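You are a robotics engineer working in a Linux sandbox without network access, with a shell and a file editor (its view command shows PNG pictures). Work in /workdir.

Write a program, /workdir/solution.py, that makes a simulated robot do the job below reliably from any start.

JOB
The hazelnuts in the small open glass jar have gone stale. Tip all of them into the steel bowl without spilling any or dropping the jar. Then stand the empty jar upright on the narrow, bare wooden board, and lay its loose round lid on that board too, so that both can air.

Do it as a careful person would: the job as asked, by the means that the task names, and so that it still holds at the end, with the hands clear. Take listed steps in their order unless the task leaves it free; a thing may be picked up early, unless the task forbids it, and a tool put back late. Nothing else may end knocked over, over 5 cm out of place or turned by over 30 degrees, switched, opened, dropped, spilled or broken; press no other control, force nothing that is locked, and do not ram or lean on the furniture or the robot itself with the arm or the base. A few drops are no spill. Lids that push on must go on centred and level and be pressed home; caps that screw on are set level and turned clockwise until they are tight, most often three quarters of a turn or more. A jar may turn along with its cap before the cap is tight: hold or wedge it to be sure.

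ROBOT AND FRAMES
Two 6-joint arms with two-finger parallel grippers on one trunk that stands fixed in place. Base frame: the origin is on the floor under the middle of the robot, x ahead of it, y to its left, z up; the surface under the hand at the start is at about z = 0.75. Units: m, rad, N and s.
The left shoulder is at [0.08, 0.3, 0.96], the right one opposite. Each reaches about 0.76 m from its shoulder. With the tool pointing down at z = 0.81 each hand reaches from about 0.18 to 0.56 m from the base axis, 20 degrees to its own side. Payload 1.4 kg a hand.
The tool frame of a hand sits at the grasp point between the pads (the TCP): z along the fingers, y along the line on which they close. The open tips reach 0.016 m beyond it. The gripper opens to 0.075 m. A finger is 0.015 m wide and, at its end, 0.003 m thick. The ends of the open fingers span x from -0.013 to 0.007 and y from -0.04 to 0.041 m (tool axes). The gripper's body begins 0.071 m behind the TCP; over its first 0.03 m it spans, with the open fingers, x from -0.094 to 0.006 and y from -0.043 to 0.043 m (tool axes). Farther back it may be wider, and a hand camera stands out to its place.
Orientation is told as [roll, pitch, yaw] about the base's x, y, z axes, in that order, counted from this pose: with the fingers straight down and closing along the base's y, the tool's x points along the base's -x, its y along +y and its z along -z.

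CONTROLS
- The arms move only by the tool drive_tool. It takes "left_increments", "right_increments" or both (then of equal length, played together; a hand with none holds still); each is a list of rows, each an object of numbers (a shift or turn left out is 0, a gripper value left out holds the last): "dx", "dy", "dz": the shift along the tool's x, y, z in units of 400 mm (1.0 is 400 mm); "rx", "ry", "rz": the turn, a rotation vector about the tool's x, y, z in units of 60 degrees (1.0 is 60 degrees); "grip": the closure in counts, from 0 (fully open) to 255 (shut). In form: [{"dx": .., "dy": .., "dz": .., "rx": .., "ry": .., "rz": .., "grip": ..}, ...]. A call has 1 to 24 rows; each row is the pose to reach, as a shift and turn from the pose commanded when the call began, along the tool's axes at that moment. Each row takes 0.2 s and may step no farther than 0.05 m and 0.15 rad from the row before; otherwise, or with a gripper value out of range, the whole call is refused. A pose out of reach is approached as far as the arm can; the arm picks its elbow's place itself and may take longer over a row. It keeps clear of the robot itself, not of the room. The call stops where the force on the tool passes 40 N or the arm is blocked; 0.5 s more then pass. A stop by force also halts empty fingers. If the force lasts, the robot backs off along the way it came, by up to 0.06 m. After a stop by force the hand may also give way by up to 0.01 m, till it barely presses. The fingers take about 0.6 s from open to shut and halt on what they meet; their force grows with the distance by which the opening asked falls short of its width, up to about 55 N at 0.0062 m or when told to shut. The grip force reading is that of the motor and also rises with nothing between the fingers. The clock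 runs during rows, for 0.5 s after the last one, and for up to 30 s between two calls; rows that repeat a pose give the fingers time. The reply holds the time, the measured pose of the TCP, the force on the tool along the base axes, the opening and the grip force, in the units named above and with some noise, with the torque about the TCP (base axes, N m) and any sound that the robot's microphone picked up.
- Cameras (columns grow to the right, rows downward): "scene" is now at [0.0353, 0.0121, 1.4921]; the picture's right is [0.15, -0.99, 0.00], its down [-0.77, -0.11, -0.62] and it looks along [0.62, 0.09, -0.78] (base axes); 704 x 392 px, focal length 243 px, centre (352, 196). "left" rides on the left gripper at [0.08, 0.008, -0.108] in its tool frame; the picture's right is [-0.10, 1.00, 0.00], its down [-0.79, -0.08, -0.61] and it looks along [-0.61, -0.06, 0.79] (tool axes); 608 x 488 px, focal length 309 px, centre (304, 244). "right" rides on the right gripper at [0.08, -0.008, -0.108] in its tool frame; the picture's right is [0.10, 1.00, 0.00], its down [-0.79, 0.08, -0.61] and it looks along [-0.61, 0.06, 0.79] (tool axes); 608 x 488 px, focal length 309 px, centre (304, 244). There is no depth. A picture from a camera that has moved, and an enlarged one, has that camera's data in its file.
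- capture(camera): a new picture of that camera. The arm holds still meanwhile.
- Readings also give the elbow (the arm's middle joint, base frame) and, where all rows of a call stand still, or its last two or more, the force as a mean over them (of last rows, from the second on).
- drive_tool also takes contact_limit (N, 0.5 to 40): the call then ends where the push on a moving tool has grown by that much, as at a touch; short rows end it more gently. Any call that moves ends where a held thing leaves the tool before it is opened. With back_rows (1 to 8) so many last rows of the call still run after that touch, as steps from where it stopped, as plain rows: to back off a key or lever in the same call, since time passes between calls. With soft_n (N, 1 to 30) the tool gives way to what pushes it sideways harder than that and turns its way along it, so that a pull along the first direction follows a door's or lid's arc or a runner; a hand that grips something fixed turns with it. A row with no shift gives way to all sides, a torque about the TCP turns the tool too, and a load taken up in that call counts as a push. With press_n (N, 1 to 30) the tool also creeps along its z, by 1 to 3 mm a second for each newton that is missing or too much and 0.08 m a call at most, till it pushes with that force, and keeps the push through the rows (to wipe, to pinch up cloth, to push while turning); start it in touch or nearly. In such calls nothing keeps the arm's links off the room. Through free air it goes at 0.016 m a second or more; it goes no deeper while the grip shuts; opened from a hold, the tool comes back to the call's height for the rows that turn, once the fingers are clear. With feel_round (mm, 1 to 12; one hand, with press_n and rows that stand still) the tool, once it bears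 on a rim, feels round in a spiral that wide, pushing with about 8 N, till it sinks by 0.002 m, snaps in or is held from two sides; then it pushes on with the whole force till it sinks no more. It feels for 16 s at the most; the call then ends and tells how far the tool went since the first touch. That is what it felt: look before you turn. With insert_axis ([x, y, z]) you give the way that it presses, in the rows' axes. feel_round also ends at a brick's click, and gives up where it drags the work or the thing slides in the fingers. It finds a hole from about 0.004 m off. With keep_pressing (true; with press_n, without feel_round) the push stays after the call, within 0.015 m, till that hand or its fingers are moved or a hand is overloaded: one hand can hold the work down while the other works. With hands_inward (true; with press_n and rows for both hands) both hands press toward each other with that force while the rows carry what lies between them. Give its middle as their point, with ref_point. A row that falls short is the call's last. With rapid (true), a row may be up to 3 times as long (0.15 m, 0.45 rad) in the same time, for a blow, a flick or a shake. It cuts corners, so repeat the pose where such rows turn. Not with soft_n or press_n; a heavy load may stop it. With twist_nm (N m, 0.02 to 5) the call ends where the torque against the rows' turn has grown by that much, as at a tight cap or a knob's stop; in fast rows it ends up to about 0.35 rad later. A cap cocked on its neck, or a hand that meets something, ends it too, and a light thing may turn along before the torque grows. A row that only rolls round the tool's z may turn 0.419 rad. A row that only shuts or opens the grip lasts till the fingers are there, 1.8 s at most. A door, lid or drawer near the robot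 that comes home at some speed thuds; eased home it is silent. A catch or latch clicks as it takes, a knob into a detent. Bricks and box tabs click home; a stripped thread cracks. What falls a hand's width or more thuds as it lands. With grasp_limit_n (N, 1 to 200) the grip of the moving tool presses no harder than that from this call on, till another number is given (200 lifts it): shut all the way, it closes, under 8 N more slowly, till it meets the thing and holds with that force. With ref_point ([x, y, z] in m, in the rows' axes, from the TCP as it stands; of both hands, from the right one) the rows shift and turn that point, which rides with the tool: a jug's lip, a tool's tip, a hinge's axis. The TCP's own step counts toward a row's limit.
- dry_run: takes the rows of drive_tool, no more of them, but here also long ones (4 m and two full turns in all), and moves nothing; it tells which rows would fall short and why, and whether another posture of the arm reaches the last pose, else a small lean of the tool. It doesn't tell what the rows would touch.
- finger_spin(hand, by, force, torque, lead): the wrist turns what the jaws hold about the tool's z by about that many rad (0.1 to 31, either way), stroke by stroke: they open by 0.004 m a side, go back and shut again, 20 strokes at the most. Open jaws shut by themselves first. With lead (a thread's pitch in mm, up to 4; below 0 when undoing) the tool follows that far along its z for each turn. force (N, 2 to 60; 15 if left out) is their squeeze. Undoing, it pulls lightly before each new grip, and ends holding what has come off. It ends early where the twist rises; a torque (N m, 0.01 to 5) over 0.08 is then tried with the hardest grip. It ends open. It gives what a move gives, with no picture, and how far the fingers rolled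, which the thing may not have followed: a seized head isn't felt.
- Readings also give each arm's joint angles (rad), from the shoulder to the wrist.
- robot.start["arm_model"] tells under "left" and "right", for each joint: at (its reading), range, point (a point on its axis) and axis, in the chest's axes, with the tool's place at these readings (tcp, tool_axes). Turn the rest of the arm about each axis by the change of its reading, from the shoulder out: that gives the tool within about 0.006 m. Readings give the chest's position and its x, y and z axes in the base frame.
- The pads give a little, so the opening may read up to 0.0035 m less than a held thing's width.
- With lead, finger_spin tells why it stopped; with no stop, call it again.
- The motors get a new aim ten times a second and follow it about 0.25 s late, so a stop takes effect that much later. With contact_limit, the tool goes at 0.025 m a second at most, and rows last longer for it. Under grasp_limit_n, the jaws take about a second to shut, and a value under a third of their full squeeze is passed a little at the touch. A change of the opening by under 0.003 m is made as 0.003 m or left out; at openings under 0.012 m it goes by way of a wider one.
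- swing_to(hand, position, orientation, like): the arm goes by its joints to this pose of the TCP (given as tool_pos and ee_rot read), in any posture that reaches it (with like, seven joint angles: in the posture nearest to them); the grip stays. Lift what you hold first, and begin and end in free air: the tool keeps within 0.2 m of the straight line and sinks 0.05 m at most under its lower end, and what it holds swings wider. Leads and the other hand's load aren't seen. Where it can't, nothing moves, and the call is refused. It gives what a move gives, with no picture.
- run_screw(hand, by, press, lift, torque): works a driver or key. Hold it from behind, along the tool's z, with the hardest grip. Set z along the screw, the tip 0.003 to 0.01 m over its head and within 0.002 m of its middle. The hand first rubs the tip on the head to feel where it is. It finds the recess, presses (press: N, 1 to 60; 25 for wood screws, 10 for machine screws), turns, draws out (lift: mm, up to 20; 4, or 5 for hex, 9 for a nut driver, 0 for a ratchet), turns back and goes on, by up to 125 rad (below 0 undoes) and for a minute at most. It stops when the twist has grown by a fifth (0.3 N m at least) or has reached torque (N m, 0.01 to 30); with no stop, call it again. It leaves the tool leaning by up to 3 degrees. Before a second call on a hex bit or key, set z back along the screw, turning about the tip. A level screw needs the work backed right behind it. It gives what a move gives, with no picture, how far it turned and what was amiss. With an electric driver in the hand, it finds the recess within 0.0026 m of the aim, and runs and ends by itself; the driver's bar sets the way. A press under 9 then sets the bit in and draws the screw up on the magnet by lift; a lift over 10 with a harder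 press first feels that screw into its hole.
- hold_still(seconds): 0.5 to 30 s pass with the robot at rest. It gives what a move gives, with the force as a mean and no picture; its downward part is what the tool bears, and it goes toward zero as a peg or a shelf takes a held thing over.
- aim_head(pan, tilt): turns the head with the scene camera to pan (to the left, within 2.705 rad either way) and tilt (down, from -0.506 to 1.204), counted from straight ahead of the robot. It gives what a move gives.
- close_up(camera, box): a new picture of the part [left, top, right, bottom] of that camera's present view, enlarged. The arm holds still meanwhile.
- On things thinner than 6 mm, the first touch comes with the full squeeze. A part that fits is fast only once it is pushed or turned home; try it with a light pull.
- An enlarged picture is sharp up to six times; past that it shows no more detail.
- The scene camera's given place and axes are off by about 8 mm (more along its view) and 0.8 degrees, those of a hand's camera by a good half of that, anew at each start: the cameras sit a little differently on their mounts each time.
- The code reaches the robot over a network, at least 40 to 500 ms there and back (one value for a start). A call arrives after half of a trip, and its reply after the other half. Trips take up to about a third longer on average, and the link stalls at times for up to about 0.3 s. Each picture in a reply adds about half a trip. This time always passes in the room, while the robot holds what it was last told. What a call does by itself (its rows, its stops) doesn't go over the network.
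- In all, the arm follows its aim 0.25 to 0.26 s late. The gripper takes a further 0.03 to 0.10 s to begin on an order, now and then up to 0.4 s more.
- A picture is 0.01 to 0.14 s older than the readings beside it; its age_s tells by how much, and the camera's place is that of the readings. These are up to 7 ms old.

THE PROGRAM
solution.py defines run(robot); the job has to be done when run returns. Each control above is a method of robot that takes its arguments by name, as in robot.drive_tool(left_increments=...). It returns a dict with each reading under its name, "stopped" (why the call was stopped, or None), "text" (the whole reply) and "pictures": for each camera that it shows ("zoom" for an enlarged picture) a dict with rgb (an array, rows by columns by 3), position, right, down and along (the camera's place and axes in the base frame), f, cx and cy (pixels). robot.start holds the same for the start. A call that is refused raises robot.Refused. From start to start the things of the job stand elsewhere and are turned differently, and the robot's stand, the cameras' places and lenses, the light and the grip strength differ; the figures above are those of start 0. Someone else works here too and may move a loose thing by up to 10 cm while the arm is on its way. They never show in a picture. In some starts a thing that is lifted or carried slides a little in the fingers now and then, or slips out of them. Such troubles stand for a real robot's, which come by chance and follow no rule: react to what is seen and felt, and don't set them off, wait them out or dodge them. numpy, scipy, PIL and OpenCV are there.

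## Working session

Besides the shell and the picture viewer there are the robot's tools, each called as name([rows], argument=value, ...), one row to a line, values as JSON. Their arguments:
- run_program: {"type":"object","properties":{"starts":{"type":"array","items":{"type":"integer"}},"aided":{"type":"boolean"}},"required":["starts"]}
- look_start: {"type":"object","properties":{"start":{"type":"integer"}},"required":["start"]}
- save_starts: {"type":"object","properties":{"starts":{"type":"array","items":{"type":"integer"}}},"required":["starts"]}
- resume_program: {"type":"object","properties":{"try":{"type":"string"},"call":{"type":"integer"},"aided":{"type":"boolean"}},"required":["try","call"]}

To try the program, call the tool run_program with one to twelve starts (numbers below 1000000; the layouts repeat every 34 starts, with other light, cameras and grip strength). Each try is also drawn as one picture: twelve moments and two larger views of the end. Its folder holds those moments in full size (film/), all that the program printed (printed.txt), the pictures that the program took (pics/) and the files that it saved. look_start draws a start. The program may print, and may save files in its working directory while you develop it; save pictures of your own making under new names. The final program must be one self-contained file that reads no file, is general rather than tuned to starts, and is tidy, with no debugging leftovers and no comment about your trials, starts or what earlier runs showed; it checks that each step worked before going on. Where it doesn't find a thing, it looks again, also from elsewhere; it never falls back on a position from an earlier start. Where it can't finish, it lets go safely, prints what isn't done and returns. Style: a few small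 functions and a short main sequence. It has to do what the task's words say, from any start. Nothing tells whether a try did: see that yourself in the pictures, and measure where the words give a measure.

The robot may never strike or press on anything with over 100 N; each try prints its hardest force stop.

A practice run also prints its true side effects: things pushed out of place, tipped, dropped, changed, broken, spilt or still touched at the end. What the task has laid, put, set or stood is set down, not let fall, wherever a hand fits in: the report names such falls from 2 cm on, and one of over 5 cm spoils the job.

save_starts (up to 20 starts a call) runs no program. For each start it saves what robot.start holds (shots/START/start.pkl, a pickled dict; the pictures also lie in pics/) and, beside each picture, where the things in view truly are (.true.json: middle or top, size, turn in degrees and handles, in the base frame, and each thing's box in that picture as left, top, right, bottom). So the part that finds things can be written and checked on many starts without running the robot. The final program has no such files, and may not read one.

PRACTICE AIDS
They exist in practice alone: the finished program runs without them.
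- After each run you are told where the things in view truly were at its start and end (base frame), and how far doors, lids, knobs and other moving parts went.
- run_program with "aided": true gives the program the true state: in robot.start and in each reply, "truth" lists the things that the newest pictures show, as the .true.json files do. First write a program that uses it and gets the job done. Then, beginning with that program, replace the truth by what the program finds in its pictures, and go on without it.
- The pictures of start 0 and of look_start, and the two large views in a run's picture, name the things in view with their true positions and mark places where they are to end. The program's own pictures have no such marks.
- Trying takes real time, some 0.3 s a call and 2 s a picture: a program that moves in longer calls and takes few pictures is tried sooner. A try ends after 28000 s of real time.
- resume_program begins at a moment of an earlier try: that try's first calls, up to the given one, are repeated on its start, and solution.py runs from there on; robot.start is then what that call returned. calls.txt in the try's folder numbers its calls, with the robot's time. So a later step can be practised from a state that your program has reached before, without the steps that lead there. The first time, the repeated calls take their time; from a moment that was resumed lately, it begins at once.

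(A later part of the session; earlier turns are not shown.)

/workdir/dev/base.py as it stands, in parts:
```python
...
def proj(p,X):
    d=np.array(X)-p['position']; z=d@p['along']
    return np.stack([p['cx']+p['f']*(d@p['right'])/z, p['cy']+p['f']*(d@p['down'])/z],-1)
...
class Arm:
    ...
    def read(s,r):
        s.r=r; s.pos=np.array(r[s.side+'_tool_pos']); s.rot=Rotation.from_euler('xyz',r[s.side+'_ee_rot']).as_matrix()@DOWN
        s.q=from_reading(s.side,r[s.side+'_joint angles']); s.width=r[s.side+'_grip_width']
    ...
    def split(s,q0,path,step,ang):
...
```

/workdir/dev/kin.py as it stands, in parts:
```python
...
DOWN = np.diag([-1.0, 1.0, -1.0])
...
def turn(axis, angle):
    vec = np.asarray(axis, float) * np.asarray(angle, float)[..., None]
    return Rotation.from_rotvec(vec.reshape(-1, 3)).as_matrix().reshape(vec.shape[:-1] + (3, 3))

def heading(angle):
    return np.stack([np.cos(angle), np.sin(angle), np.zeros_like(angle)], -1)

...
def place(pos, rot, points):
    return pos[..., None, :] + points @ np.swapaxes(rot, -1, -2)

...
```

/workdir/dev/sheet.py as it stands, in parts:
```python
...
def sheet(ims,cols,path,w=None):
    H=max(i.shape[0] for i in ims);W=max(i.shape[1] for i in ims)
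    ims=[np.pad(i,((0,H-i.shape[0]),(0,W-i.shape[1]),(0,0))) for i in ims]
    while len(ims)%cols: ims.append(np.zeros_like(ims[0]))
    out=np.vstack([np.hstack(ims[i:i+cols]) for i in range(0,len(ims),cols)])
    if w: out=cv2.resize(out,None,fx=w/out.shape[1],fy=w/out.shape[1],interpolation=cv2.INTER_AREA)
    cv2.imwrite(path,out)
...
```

View /workdir/view/a.png

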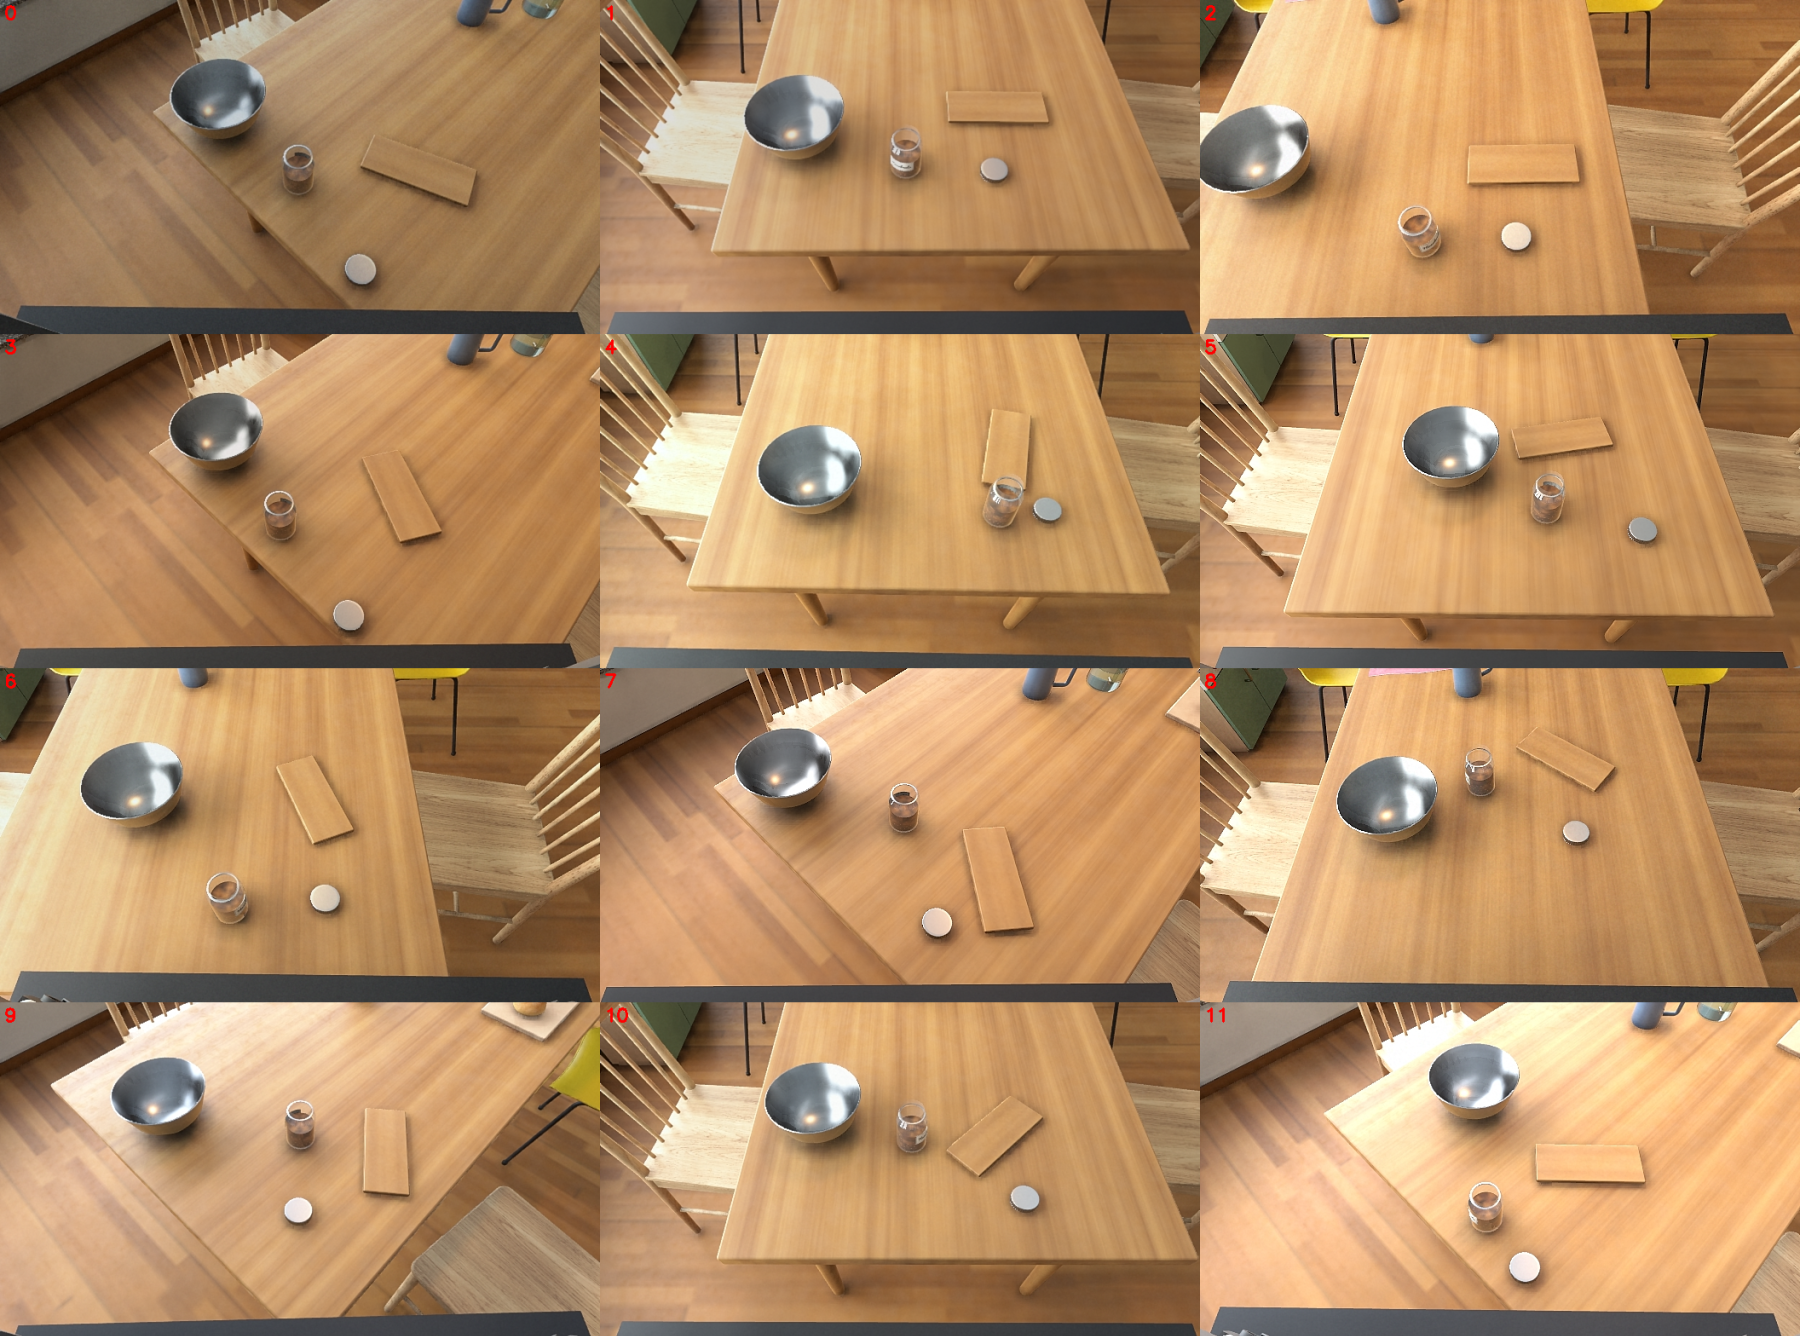

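```bash
cd /workdir && cat > dev/see.py <<'E'
import cv2
RNG = np.random.default_rng(0)

def circle(radius, count=40):
    return radius * heading(np.linspace(0, 2 * np.pi, count + 1))

def polyline(corners, counts):
    corners = np.array(corners, float)
    return np.vstack([np.linspace(a, b, n, endpoint=False) for a, b, n in zip(corners, corners[1:], counts)] + [corners[-1:]])

class View:
    def __init__(self, pic):
        self.origin, self.axes = np.array(pic['position']), np.array([pic['right'], pic['down'], pic['along']])
        self.f, self.centre = pic['f'], complex(pic['cx'], pic['cy'])
        self.rgb = rgb = cv2.GaussianBlur(pic['rgb'].astype(np.float32), (0, 0), 0.8) + 12
        self.warmth = (rgb[..., 0] - rgb[..., 2]) / rgb.max(2)
        slopes = [np.gradient(c, axis=1) + 1j * np.gradient(c, axis=0) for c in (np.log(rgb.sum(2)), 1.5 * self.warmth)]
        self.edges = sum(s ** 2 for s in slopes) / (sum(abs(s) ** 2 for s in slopes) + FAINT ** 2)

    def project(self, points):
        seen = (points - self.origin) @ self.axes.T
        return self.centre + self.f * (seen[..., 0] + 1j * seen[..., 1]) / np.maximum(seen[..., 2], 0.01)

    def sample(self, image, spots):
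        rows, cols = np.floor(spots.imag).astype(int), np.floor(spots.real).astype(int)
        return np.pad(image, 1)[np.clip(rows + 1, 0, len(image) + 1), np.clip(cols + 1, 0, image.shape[1] + 1)]

    def blurred(self, sigma):
        pair = np.dstack([self.edges.real, self.edges.imag]).astype(np.float32)
        pair = cv2.GaussianBlur(pair, (0, 0), sigma) - cv2.GaussianBlur(pair, (0, 0), 3 * sigma + 3)
        return pair[..., 0] + 1j * pair[..., 1]

    def match(self, field, outline, poses):
        spots = self.project(place(poses[:, :3], turn(poses[:, 3:], 1.0), outline))
        along = np.diff(spots)
        return -(self.sample(field, spots[:, :-1] + along / 2) * np.conj(along / abs(along)) ** 2).real

    def fit(self, outline, guess, spread, count=20000, fine=0.001):
        guess, spread = np.array(guess, float), np.array(spread, float)
        pixel = np.linalg.norm(guess[:3] - self.origin) / self.f
        size = np.linalg.norm(outline - outline.mean(0), axis=1).mean()
        poses = guess + spread * RNG.uniform(-1, 1, (count, 6))
        for blur in (4, 3, 2, 1.4, 1, 0.7, 0.5, 0.3, 0.2):
            field = self.blurred(max(blur * 0.001, fine) / pixel)
            score = np.concatenate([self.match(field, outline, part).mean(1) for part in np.array_split(poses, len(poses) // 2000)])
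            best = poses[np.argsort(-score)[:int(blur * 60)]]
            jitter = np.minimum(blur * 0.001 / np.repeat([1, size], 3), spread / 3)
            poses = np.clip(best[RNG.integers(len(best), size=3000)] + jitter * RNG.normal(size=(3000, 6)), guess - spread, guess + spread)
        return best.mean(0), score.max()
FAINT=0.03
E
cat > dev/p1.py <<'E'
import pickle,glob,time,sys
exec(open('dev/kin.py').read());exec(open('dev/see.py').read())
np.set_printoptions(precision=1,suppress=True,linewidth=170)
SH={'jar':(circle(.026),.85,.0015),'lid':(circle(.028),.765,.001),'bowl':(circle(.099,60),.851,.0015),
 'board':(polyline([(.12,.05,0),(-.12,.05,0),(-.12,-.05,0),(.12,-.05,0),(.12,.05,0)],(14,8,14,8)),.757,.002)}
for s in range(12):
    L=pickle.load(open(f'runs/009_start{s}/log.pkl','rb'))
    T={t['name'].split()[-1]:t for t in L[0]['truth']}
    v=View(L[1]['pic']);out=''
    for k,(o,z,fine) in SH.items():
        t0=time.time()
        p,sc=v.fit(o,[.53,0,z,0,0,0],[.35,.58,0,0,0,1.7*(k=='board')],150000 if k=='board' else 30000,fine)
        e=[e for e in L[2:6] if e['tag']==k][0]
        p2,sc2=View(e['pic']).fit(o,p,[.01,.01,0,0,0,.1*(k=='board')],2000,fine)
        out+=f"{k} {(p[:2]-T[k]['centre'][:2])*1e3} {sc:.2f} {(p2[:2]-T[k]['centre'][:2])*1e3} {sc2:.2f} | "
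    print(s,out,f'{time.time()-t0:.1f}s')
E
python dev/p1.py
```

```text
0 jar [-214.7 -103.6] 0.56 [-216.9 -105.9] 0.00 | lid [10.9  2.9] 0.51 [10.   2.9] 0.45 | bowl [10.5 -4. ] 0.32 [ 4.1 -3.2] 0.18 | board [11.3  0.7] 0.35 [10.6  0.7] 0.28 |  0.7s
1 jar [ -61.7 -167.6] 0.60 [ -62.1 -167.9] 0.29 | lid [7.8 1. ] 0.55 [ 8.2 -0.3] 0.44 | bowl [14.1 -3.3] 0.34 [14.  -1.9] 0.18 | board [11.3  0.2] 0.39 [3.4 6.5] 0.02 |  0.7s
2 jar [ -27.6 -172.4] 0.58 [ -27.7 -172.6] 0.21 | lid [2.5 4. ] 0.52 [3.3 3.8] 0.35 | bowl [12.  13.3] 0.24 [11.3 18.6] 0.16 | board [8.3 6.4] 0.43 [10.8  7.8] 0.01 |  0.7s
3 jar [1.4 5.5] 0.56 [-1.3  5.6] 0.45 | lid [6.4 8.6] 0.54 [5.6 8. ] 0.44 | bowl [-7.4  3.2] 0.52 [-8.3  3.1] 0.33 | board [ 68.6 481.2] 0.27 [ 67.4 479.6] 0.00 |  0.7s
4 jar [-52.7 -73. ] 0.60 [-52.4 -74.2] 0.42 | lid [-8.2 -4.8] 0.54 [-8.2 -6.7] 0.47 | bowl [11.2 -4.9] 0.31 [5.2 4.8] 0.19 | board [-1.6 -8.2] 0.39 [-2.4 -9.4] 0.33 |  0.7s
5 jar [-104.7 -166.5] 0.56 [-105.  -168.8] 0.18 | lid [-7.9  1. ] 0.54 [-7.5 -0.3] 0.52 | bowl [-8.9 -9.2] 0.46 [-8.9 -5.4] 0.27 | board [-324.9  293. ] 0.29 [-315.2  297.2] 0.00 |  0.8s
6 jar [  -4.  -182.2] 0.56 [  -4.2 -183.3] 0.17 | lid [14.8 -2.6] 0.50 [15.3 -3.4] 0.36 | bowl [32.  -3.7] 0.26 [32.9  0.3] 0.17 | board [22.4 -4.9] 0.44 [22.1 -5.6] 0.33 |  0.8s
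7 jar [-5.5 14.1] 0.57 [-6.6 16.1] 0.48 | lid [-2.2 15.8] 0.54 [-2.9 15.7] 0.44 | bowl [-6.8 10.7] 0.33 [-6.8 10.3] 0.21 | board [-1.9 18.3] 0.35 [-5.1 19. ] 0.28 |  0.8s
8 jar [-201.1 -211.9] 0.61 [-201.2 -213. ] 0.02 | lid [ -4.8 -13.7] 0.57 [ -4.6 -14.8] 0.50 | bowl [ -4. -19.] 0.38 [ -7.5 -16.8] 0.23 | board [ -3.6 -18.3] 0.38 [ -3.9 -18.6] 0.27 |  0.8s
9 jar [-241.6   13.6] 0.62 [-239.5   14.4] 0.00 | lid [-2.6  5.8] 0.58 [-3.6  5.2] 0.49 | bowl [-17.5   4.8] 0.45 [-14.5   3.3] 0.28 | board [ 1.5 10.5] 0.37 [ 4.2 10.1] 0.28 |  0.7s
10 jar [-208.3 -212.3] 0.59 [-209.2 -210.7] 0.00 | lid [-6.3 -7.6] 0.53 [-6.5 -8.7] 0.43 | bowl [  1.3 -12.2] 0.35 [-7.2 -2.9] 0.18 | board [-2.6 -9.3] 0.40 [ -2.6 -10.5] 0.33 |  0.7s
11 jar [-126.1  -64.6] 0.58 [-127.4  -64.3] 0.17 | lid [9.2 7.5] 0.55 [9.6 7.1] 0.44 | bowl [ 6.5 -0.8] 0.31 [1.8 1. ] 0.19 | board [9.  5.7] 0.36 [14.1 12.9] 0.01 |  0.7s
```

```bash
cd /workdir && sed -i 's/return best.mean(0), score.max()/return best[0], score.max()/' dev/see.py && cat > dev/p2.py <<'E'
import pickle,glob,time,sys
exec(open('dev/kin.py').read());exec(open('dev/see.py').read())
from sheet import sheet
np.set_printoptions(precision=1,suppress=True,linewidth=170)
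SH={'jar':(circle(.026),.85,.0015),'lid':(circle(.028),.765,.001),'bowl':(circle(.099,60),.851,.0012),
 'board':(polyline([(.12,.05,0),(-.12,.05,0),(-.12,-.05,0),(.12,-.05,0),(.12,.05,0)],(14,8,14,8)),.757,.002)}
RES={k:[] for k in SH};ims=[]
for s in range(12):
    L=pickle.load(open(f'runs/009_start{s}/log.pkl','rb'))
    T={t['name'].split()[-1]:t for t in L[0]['truth']}
    for k,(o,z,fine) in SH.items():
        e=[e for e in L[2:6] if e['tag']==k][0];v=View(e['pic']);c=np.r_[T[k]['centre'][:2],z]
        best=None
        for sc_ in np.arange(.9,1.09,.015):
            p,sc=v.fit(o*sc_,[*c,0,0,np.radians(T[k]['yaw'])*(k=='board')],[.035,.025,0,0,0,.05*(k=='board')],2000,fine)
            if best is None or sc>best[0]: best=(sc,sc_,p)
        sc,sc_,p=best
        ins=v.sample(v.warmth,v.project(p[:3]+o*.6)).mean()
        RES[k].append([*(p[:2]-c[:2])*1e3,sc_*100,sc*100,ins*100,np.median(v.warmth)*100])
        if s in(0,5,10):
            im=cv2.cvtColor(e['pic']['rgb'],cv2.COLOR_RGB2BGR)
            for z_ in v.project(p[:3]+o*sc_@turn(p[3:],1.).T): cv2.circle(im,(int(z_.real),int(z_.imag)),1,(0,255,0),-1)
            ims.append(im if k in('bowl','board') else cv2.resize(im[98:294,176:528],None,fx=2,fy=2))
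for k in RES: print(k,np.mean(RES[k],0),np.std(RES[k],0), 'warm in',np.array(RES[k])[:,4].astype(int))
print('table',np.array(RES['lid'])[:,5].astype(int))
for k in ('jar','lid','bowl'): d=np.array(RES[k])[:,:2]-np.array(RES['board'])[:,:2];print(k,'-board',d.mean(0),d.std(0),abs(d).max(0))
sheet(ims,4,'view/a.png',1900)
E
PYTHONPATH=dev python dev/p2.py
```

```text
Traceback (most recent call last):
  File "/workdir/dev/p2.py", line 2, in <module>
    exec(open('dev/kin.py').read());exec(open('dev/see.py').read())
                                    ~~~~^^^^^^^^^^^^^^^^^^^^^^^^^^^
  File "<string>", line 1, in <module>
ModuleNotFoundError: No module named 'cv2'
```

View /workdir/view/a.png

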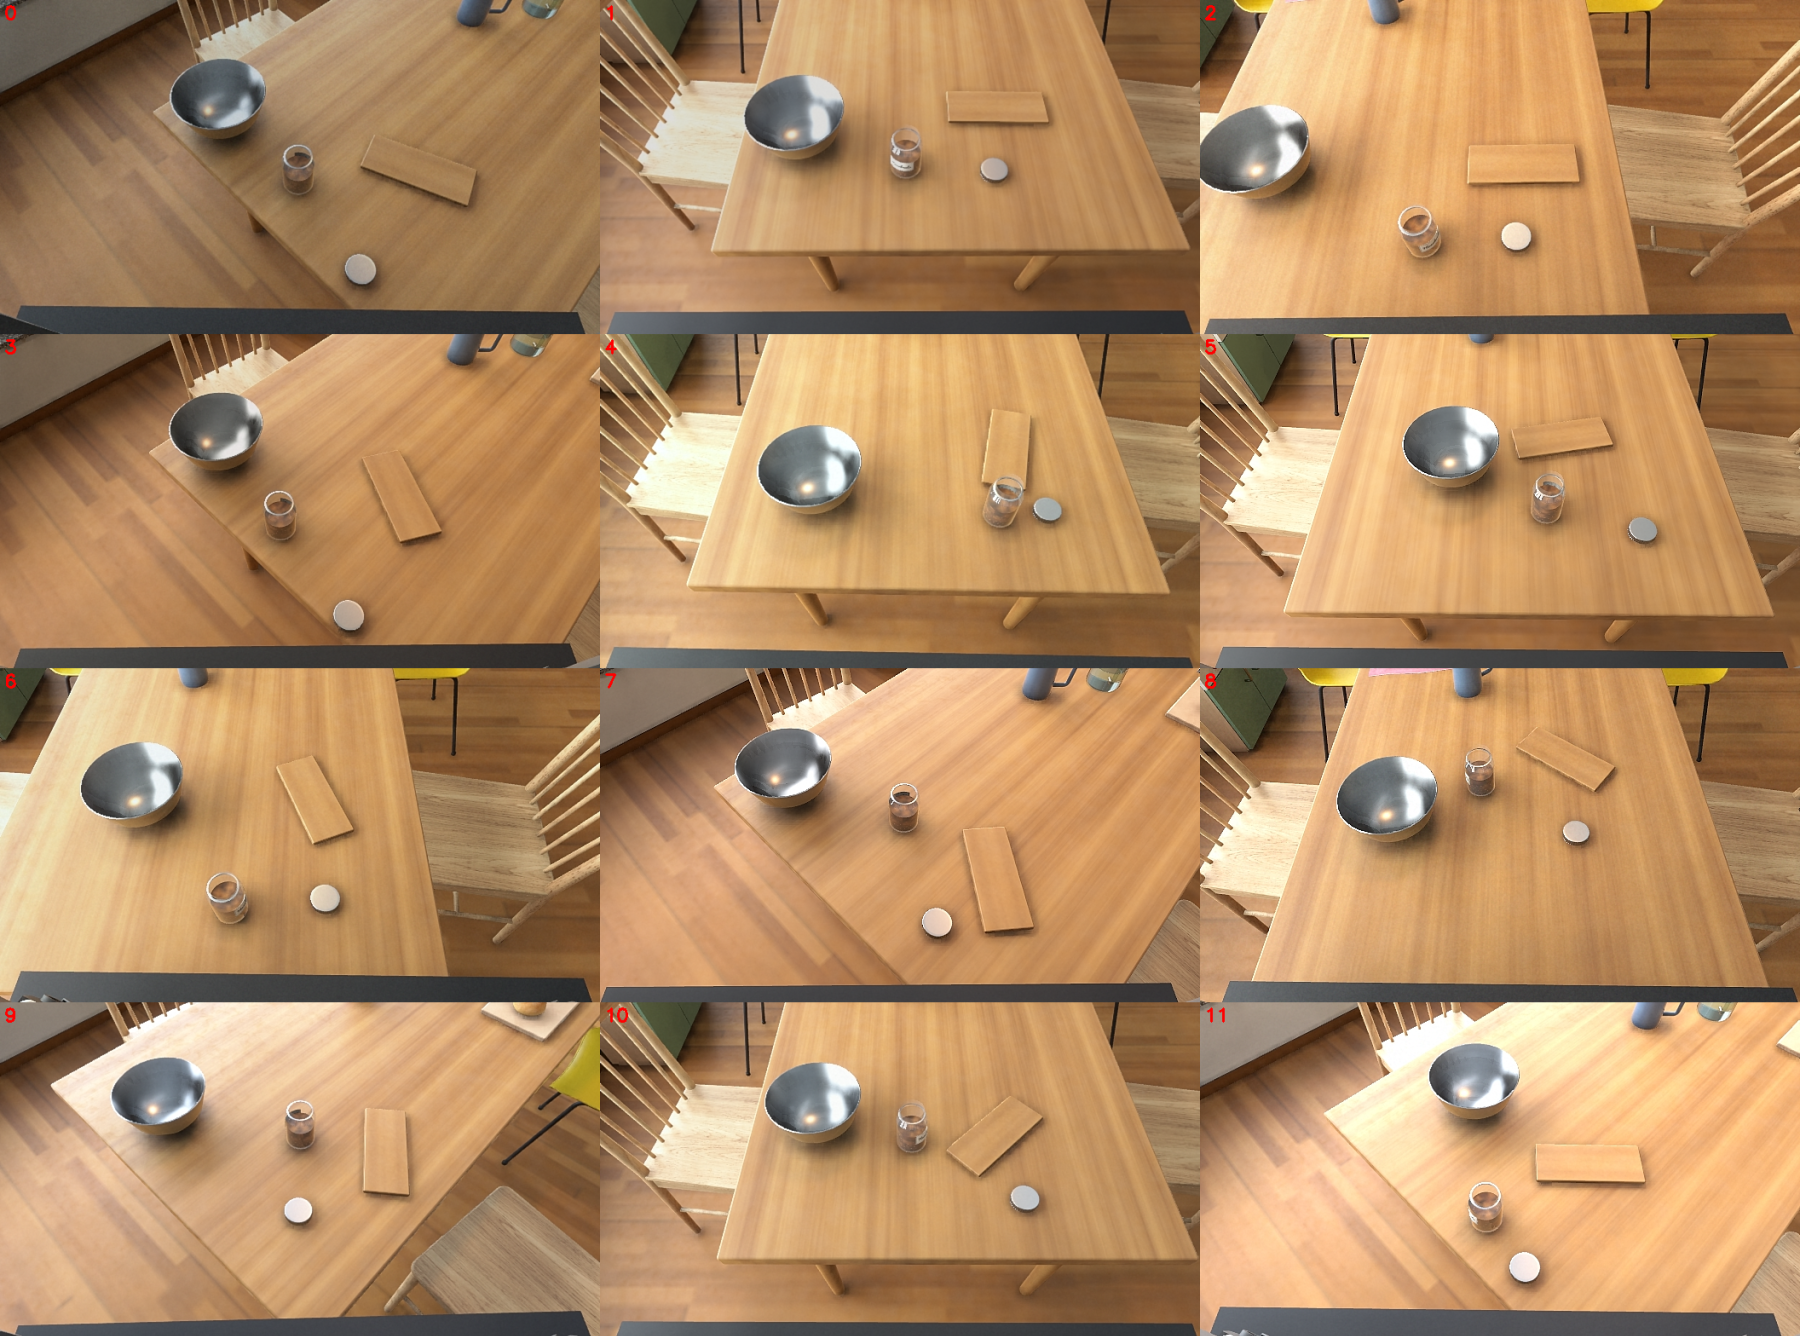

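```bash
cd /workdir && rm view/a.png; python dev/p2.py
```

```text
jar [  0.7   0.4 100.5  45.3  41.2  46.6] [8.2 8.7 2.1 3.7 4.5 3.7] warm in [35 43 49 45 35 41 46 40 41 33 39 41]
lid [  1.5   0.8 102.   48.3  10.3  48.5] [7.6 7.9 1.5 3.2 7.6 3. ] warm in [12 12 18 19 -2  1 16 19 13  6 -1  6]
bowl [  0.3   0.3 105.1  49.9  -3.4  38.5] [10.5  9.3  1.6  1.7  4.4  5.2] warm in [ -8  -4   3   5  -4  -2  -2   0  -2 -10  -6  -7]
board [ 3.8  0.2 98.3 33.2 48.8 48.7] [ 8.3 10.5  1.3  1.6  2.7  2.7] warm in [46 49 52 51 48 51 48 49 50 43 47 45]
table [45 48 51 52 49 50 48 49 50 41 46 45]
jar -board [-3.1  0.3] [2.9 3.1] [8.7 8.6]
lid -board [-2.2  0.6] [3.5 3.5] [7.7 6.6]
bowl -board [-3.5  0.1] [6.  5.2] [19.6  9.4]
```

View /workdir/view/a.png

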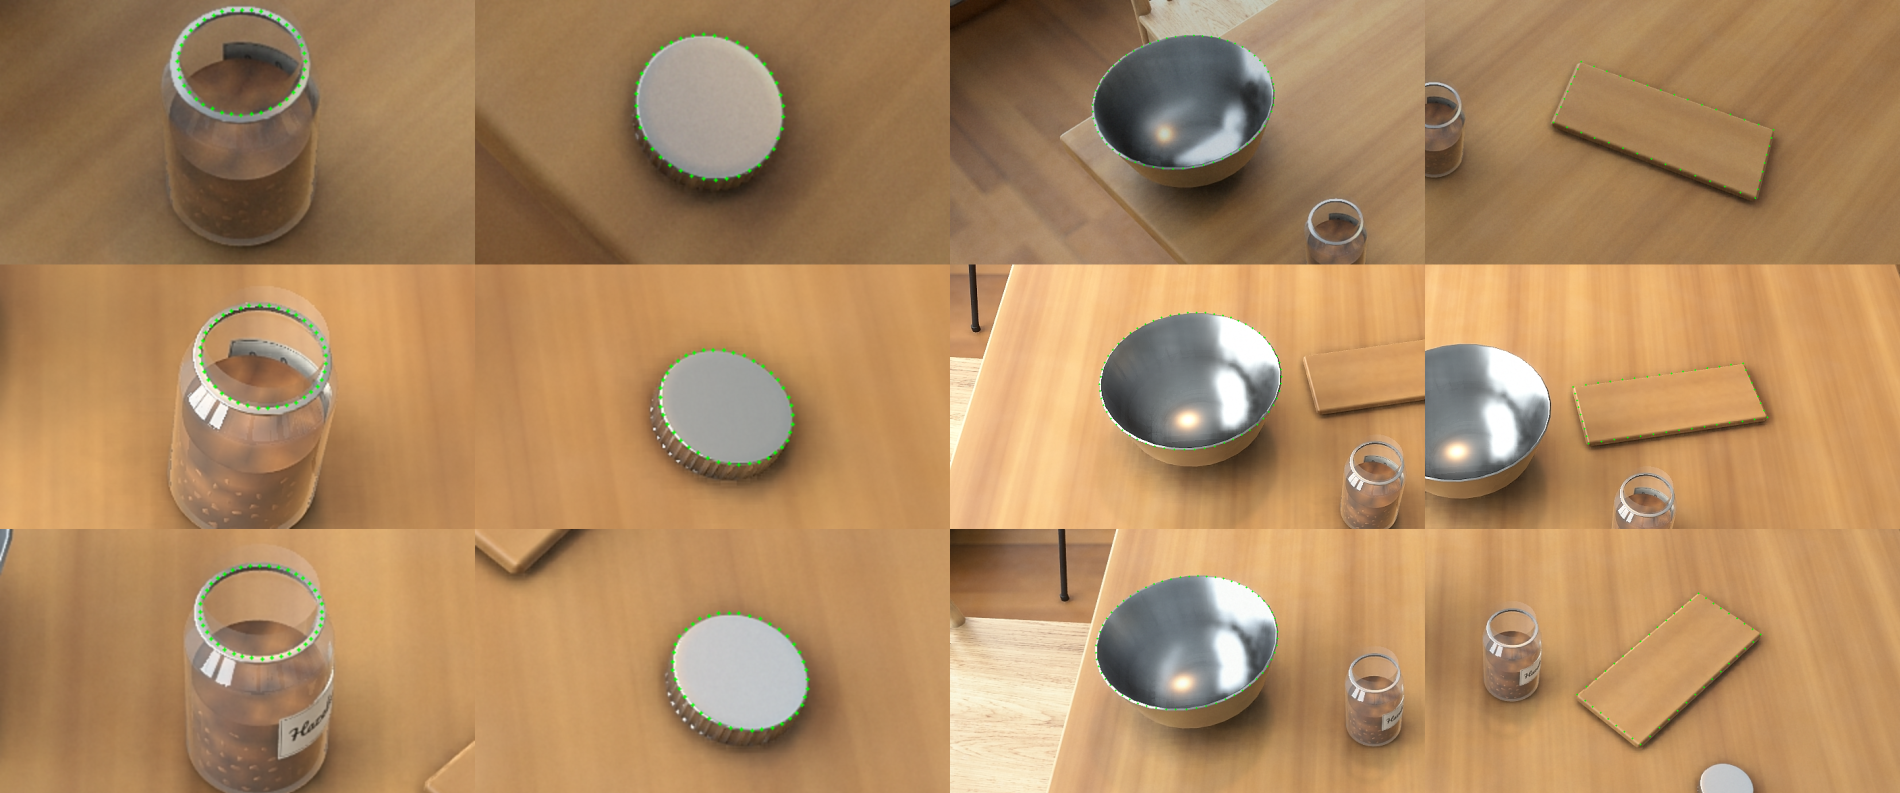

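```bash
cd /workdir && cat > dev/p3.py <<'E'
import pickle,glob,time,sys
exec(open('dev/kin.py').read());exec(open('dev/see.py').read())
from sheet import sheet
ims=[]
for s,side in((0,'left'),(0,'right'),(5,'left'),(5,'right')):
    r=pickle.load(open(f'shots/{s}/start.pkl','rb'));p=r['pictures'][side];v=View(p)
    pos=np.array(r[side+'_tool_pos']);R=Rotation.from_euler('xyz',r[side+'_ee_rot']).as_matrix()@DOWN
    print(((v.origin-pos)@R).round(4),(v.axes@R).round(3).tolist(),v.f,v.centre)
    im=cv2.resize(cv2.cvtColor(p['rgb'],cv2.COLOR_RGB2BGR)[170:400,120:500],None,fx=2.4,fy=2.4,interpolation=cv2.INTER_CUBIC)
    for x in(-.013,.007):
      for y in(-.0375,.0375):
        for z in (.016,0,-.02):
            w=(v.project(pos+R@[x,y,z])-(120+170j))*2.4;cv2.circle(im,(int(w.real),int(w.imag)),3,(0,255,0) if x>0 else (255,0,0),-1)
    ims.append(im)
sheet(ims,2,'view/a.png',1700)
E
python dev/p3.py
```

```text
[ 0.0805  0.0087 -0.1087] [[-0.099, 0.995, 0.001], [-0.787, -0.078, -0.612], [-0.609, -0.061, 0.791]] 309.1 (304+244j)
[ 0.0804 -0.0072 -0.107 ] [[0.097, 0.995, 0.0], [-0.787, 0.077, -0.612], [-0.609, 0.059, 0.791]] 309.1 (304+244j)
[ 0.0793  0.0085 -0.1094] [[-0.096, 0.995, -0.0], [-0.788, -0.076, -0.611], [-0.608, -0.058, 0.792]] 309.1 (304+244j)
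[ 0.0792 -0.007  -0.1067] [[0.099, 0.995, -0.002], [-0.787, 0.077, -0.612], [-0.608, 0.062, 0.791]] 309.1 (304+244j)
```

View /workdir/view/a.png

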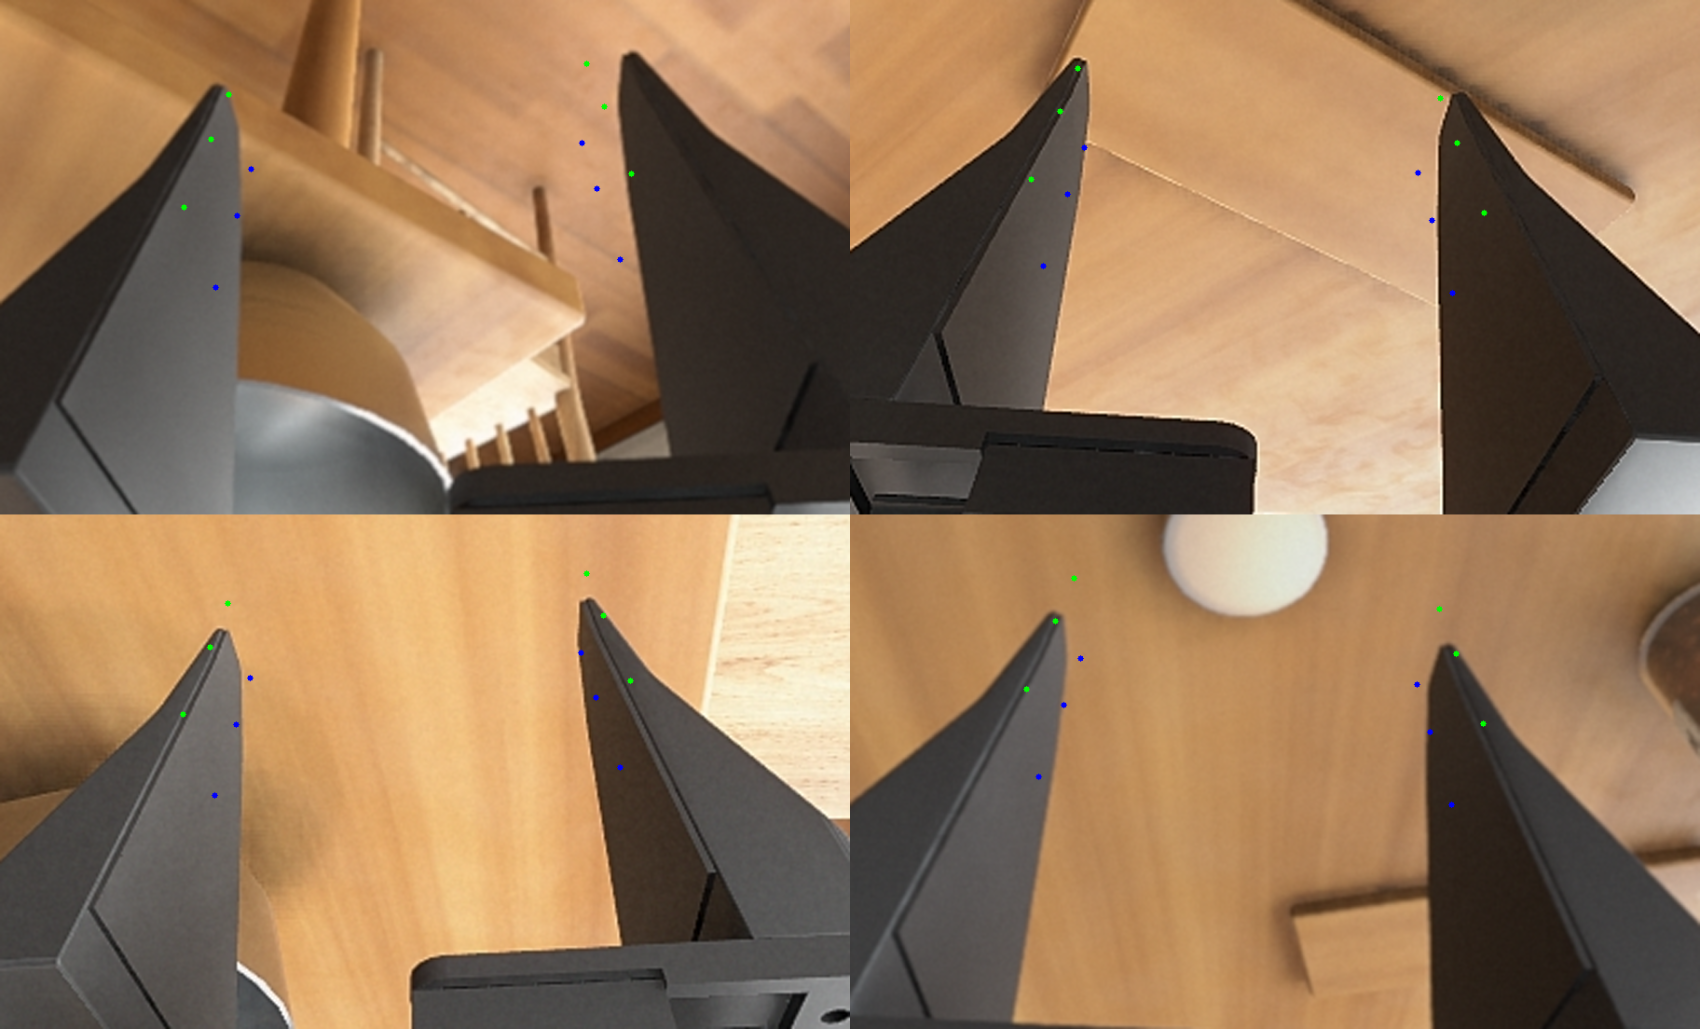

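```bash
cd /workdir && cat > dev/p4.py <<'E'
import pickle,glob,time,sys
exec(open('dev/kin.py').read());exec(open('dev/see.py').read())
from sheet import sheet
from scipy.optimize import minimize
np.set_printoptions(precision=4,suppress=True,linewidth=170)
V=[]
for s in range(34):
  r=pickle.load(open(f'shots/{s}/start.pkl','rb'))
  for side in('left','right'):
    p=r['pictures'][side];v=View(p)
    pos=np.array(r[side+'_tool_pos']);R=Rotation.from_euler('xyz',r[side+'_ee_rot']).as_matrix()@DOWN
    v.origin=(v.origin-pos)@R;v.axes=v.axes@R;v.edges=v.edges.astype(np.complex64);v.rgb=p['rgb'];v.warmth=None;v.w=r[side+'_grip_width'];V.append(v)
v=V[10]
def ray(u,w): 
    z=complex(u/1700*1824/2.4+120,(w-514.5)/1700*1824/2.4+170)-v.centre;return np.array([z.real/v.f,z.imag/v.f,1])@v.axes
from scipy.optimize import least_squares
def res(o):
    a=v.project(np.array([[.007,-.039,.016],[.007,.039,.016]])+o)
    b=np.array([complex(u/1700*1824/2.4+120,(w-514.5)/1700*1824/2.4+170) for u,w in((223,630),(587,600))])
    return np.r_[(a-b).real,(a-b).imag]
o=least_squares(res,np.zeros(3)).x;print(o)
def hit(u,w,k,val):
    d=ray(u,w);O=v.origin-o;return O+d*(val-O[k])/d[k]
pts=[hit(20,850,0,.007),hit(160,708,0,.007),hit(219,630,0,.007),hit(228,632,0,.007),hit(241,682,1,-.0375),hit(238,880,1,-.0375)]
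print(np.array(pts))
def shape(t):
    c=np.array([[.007,t[0],-.035],[.007,t[1],t[2]],[.007,t[3],.016],[.007,.0375,.016],[t[4],.0375,t[5]],[t[6],.0375,-.025]])
    f=polyline(c,(8,7,1,4,12))
    return np.vstack([f,f[::-1]*[1,-1,1]])
t=np.array([.058,-pts[1][1],pts[1][2],.040,pts[4][0],pts[4][2],-.03])
t[0]=-np.interp(-.035,[pts[0][2],pts[1][2]],[pts[0][1],pts[1][1]]);t[6]=pts[4][0]+(pts[5][0]-pts[4][0])*(-.025-pts[4][2])/(pts[5][2]-pts[4][2]);print(t)
F=[v.blurred(1.2).astype(np.complex64) for v in V]
for it in range(3):
    O=[v.fit(shape(t),np.zeros(6),[.015,.015,.02,0,0,0],6000,.0005) for v in V]
    P=np.array([o[0] for o in O]);print(P.mean(0)[:3]*1e3,P.std(0)[:3]*1e3,np.sort([o[1] for o in O])[[0,1,2,5,30,60]])
    def cost(x):
        sh=shape(t+x*1e-3);return -np.mean([v.match(f,sh,p[None]).mean() for v,f,p in zip(V,F,P)])
    r=minimize(cost,np.zeros(7),method='Nelder-Mead',options=dict(initial_simplex=np.vstack([np.zeros(7),np.eye(7)*.7]),maxfev=250));t=t+r.x*1e-3;print(t,r.fun)
print('left',P[::2].mean(0)[:3]*1e3,'right',P[1::2].mean(0)[:3]*1e3,abs(P).max(0)[:3]*1e3)
ims=[]
for i in np.argsort([o[1] for o in O])[[0,1,2,3,4,40]]:
    im=cv2.resize(cv2.cvtColor(V[i].rgb,cv2.COLOR_RGB2BGR)[170:380,100:520],None,fx=1.5,fy=1.5)
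    for w in (V[i].project(shape(t)+P[i,:3])-(100+170j))*1.5: cv2.circle(im,(int(w.real),int(w.imag)),2,(0,255,0),-1)
    ims.append(im)
sheet(ims,3,'view/a.png',1800)
E
python dev/p4.py
```

```text
[-0.0062 -0.0011 -0.0003]
[[ 0.007  -0.0578 -0.0417]
 [ 0.007  -0.0454 -0.0095]
 [ 0.007  -0.0399  0.0161]
 [ 0.007  -0.0377  0.015 ]
 [-0.0052 -0.0375  0.0131]
 [-0.0302 -0.0375 -0.0214]]
[ 0.0552  0.0454 -0.0095  0.04   -0.0052  0.0131 -0.0327]
[-1.6543 -0.0336 -0.6549] [4.2676 2.4361 4.5314] [0.5259 0.5262 0.5311 0.5428 0.5587 0.5789]
[ 0.0553  0.0452 -0.0097  0.0405 -0.0054  0.0133 -0.0327] -0.562849550160919
[-1.6487 -0.0113 -0.6084] [4.3065 2.4324 4.5392] [0.53   0.5345 0.5372 0.5475 0.5639 0.5855]
[ 0.0553  0.0452 -0.0097  0.0405 -0.0054  0.0133 -0.0327] -0.5656962248953105
[-1.6462 -0.0206 -0.6496] [4.2891 2.4341 4.5209] [0.5314 0.5358 0.5374 0.5473 0.5643 0.5844]
[ 0.0553  0.0452 -0.0097  0.0405 -0.0054  0.0133 -0.0327] -0.5657334388933668
left [-1.3663  0.1818 -2.0113] right [-1.9261 -0.223   0.7121] [10.5926  5.2012 12.2005]
```

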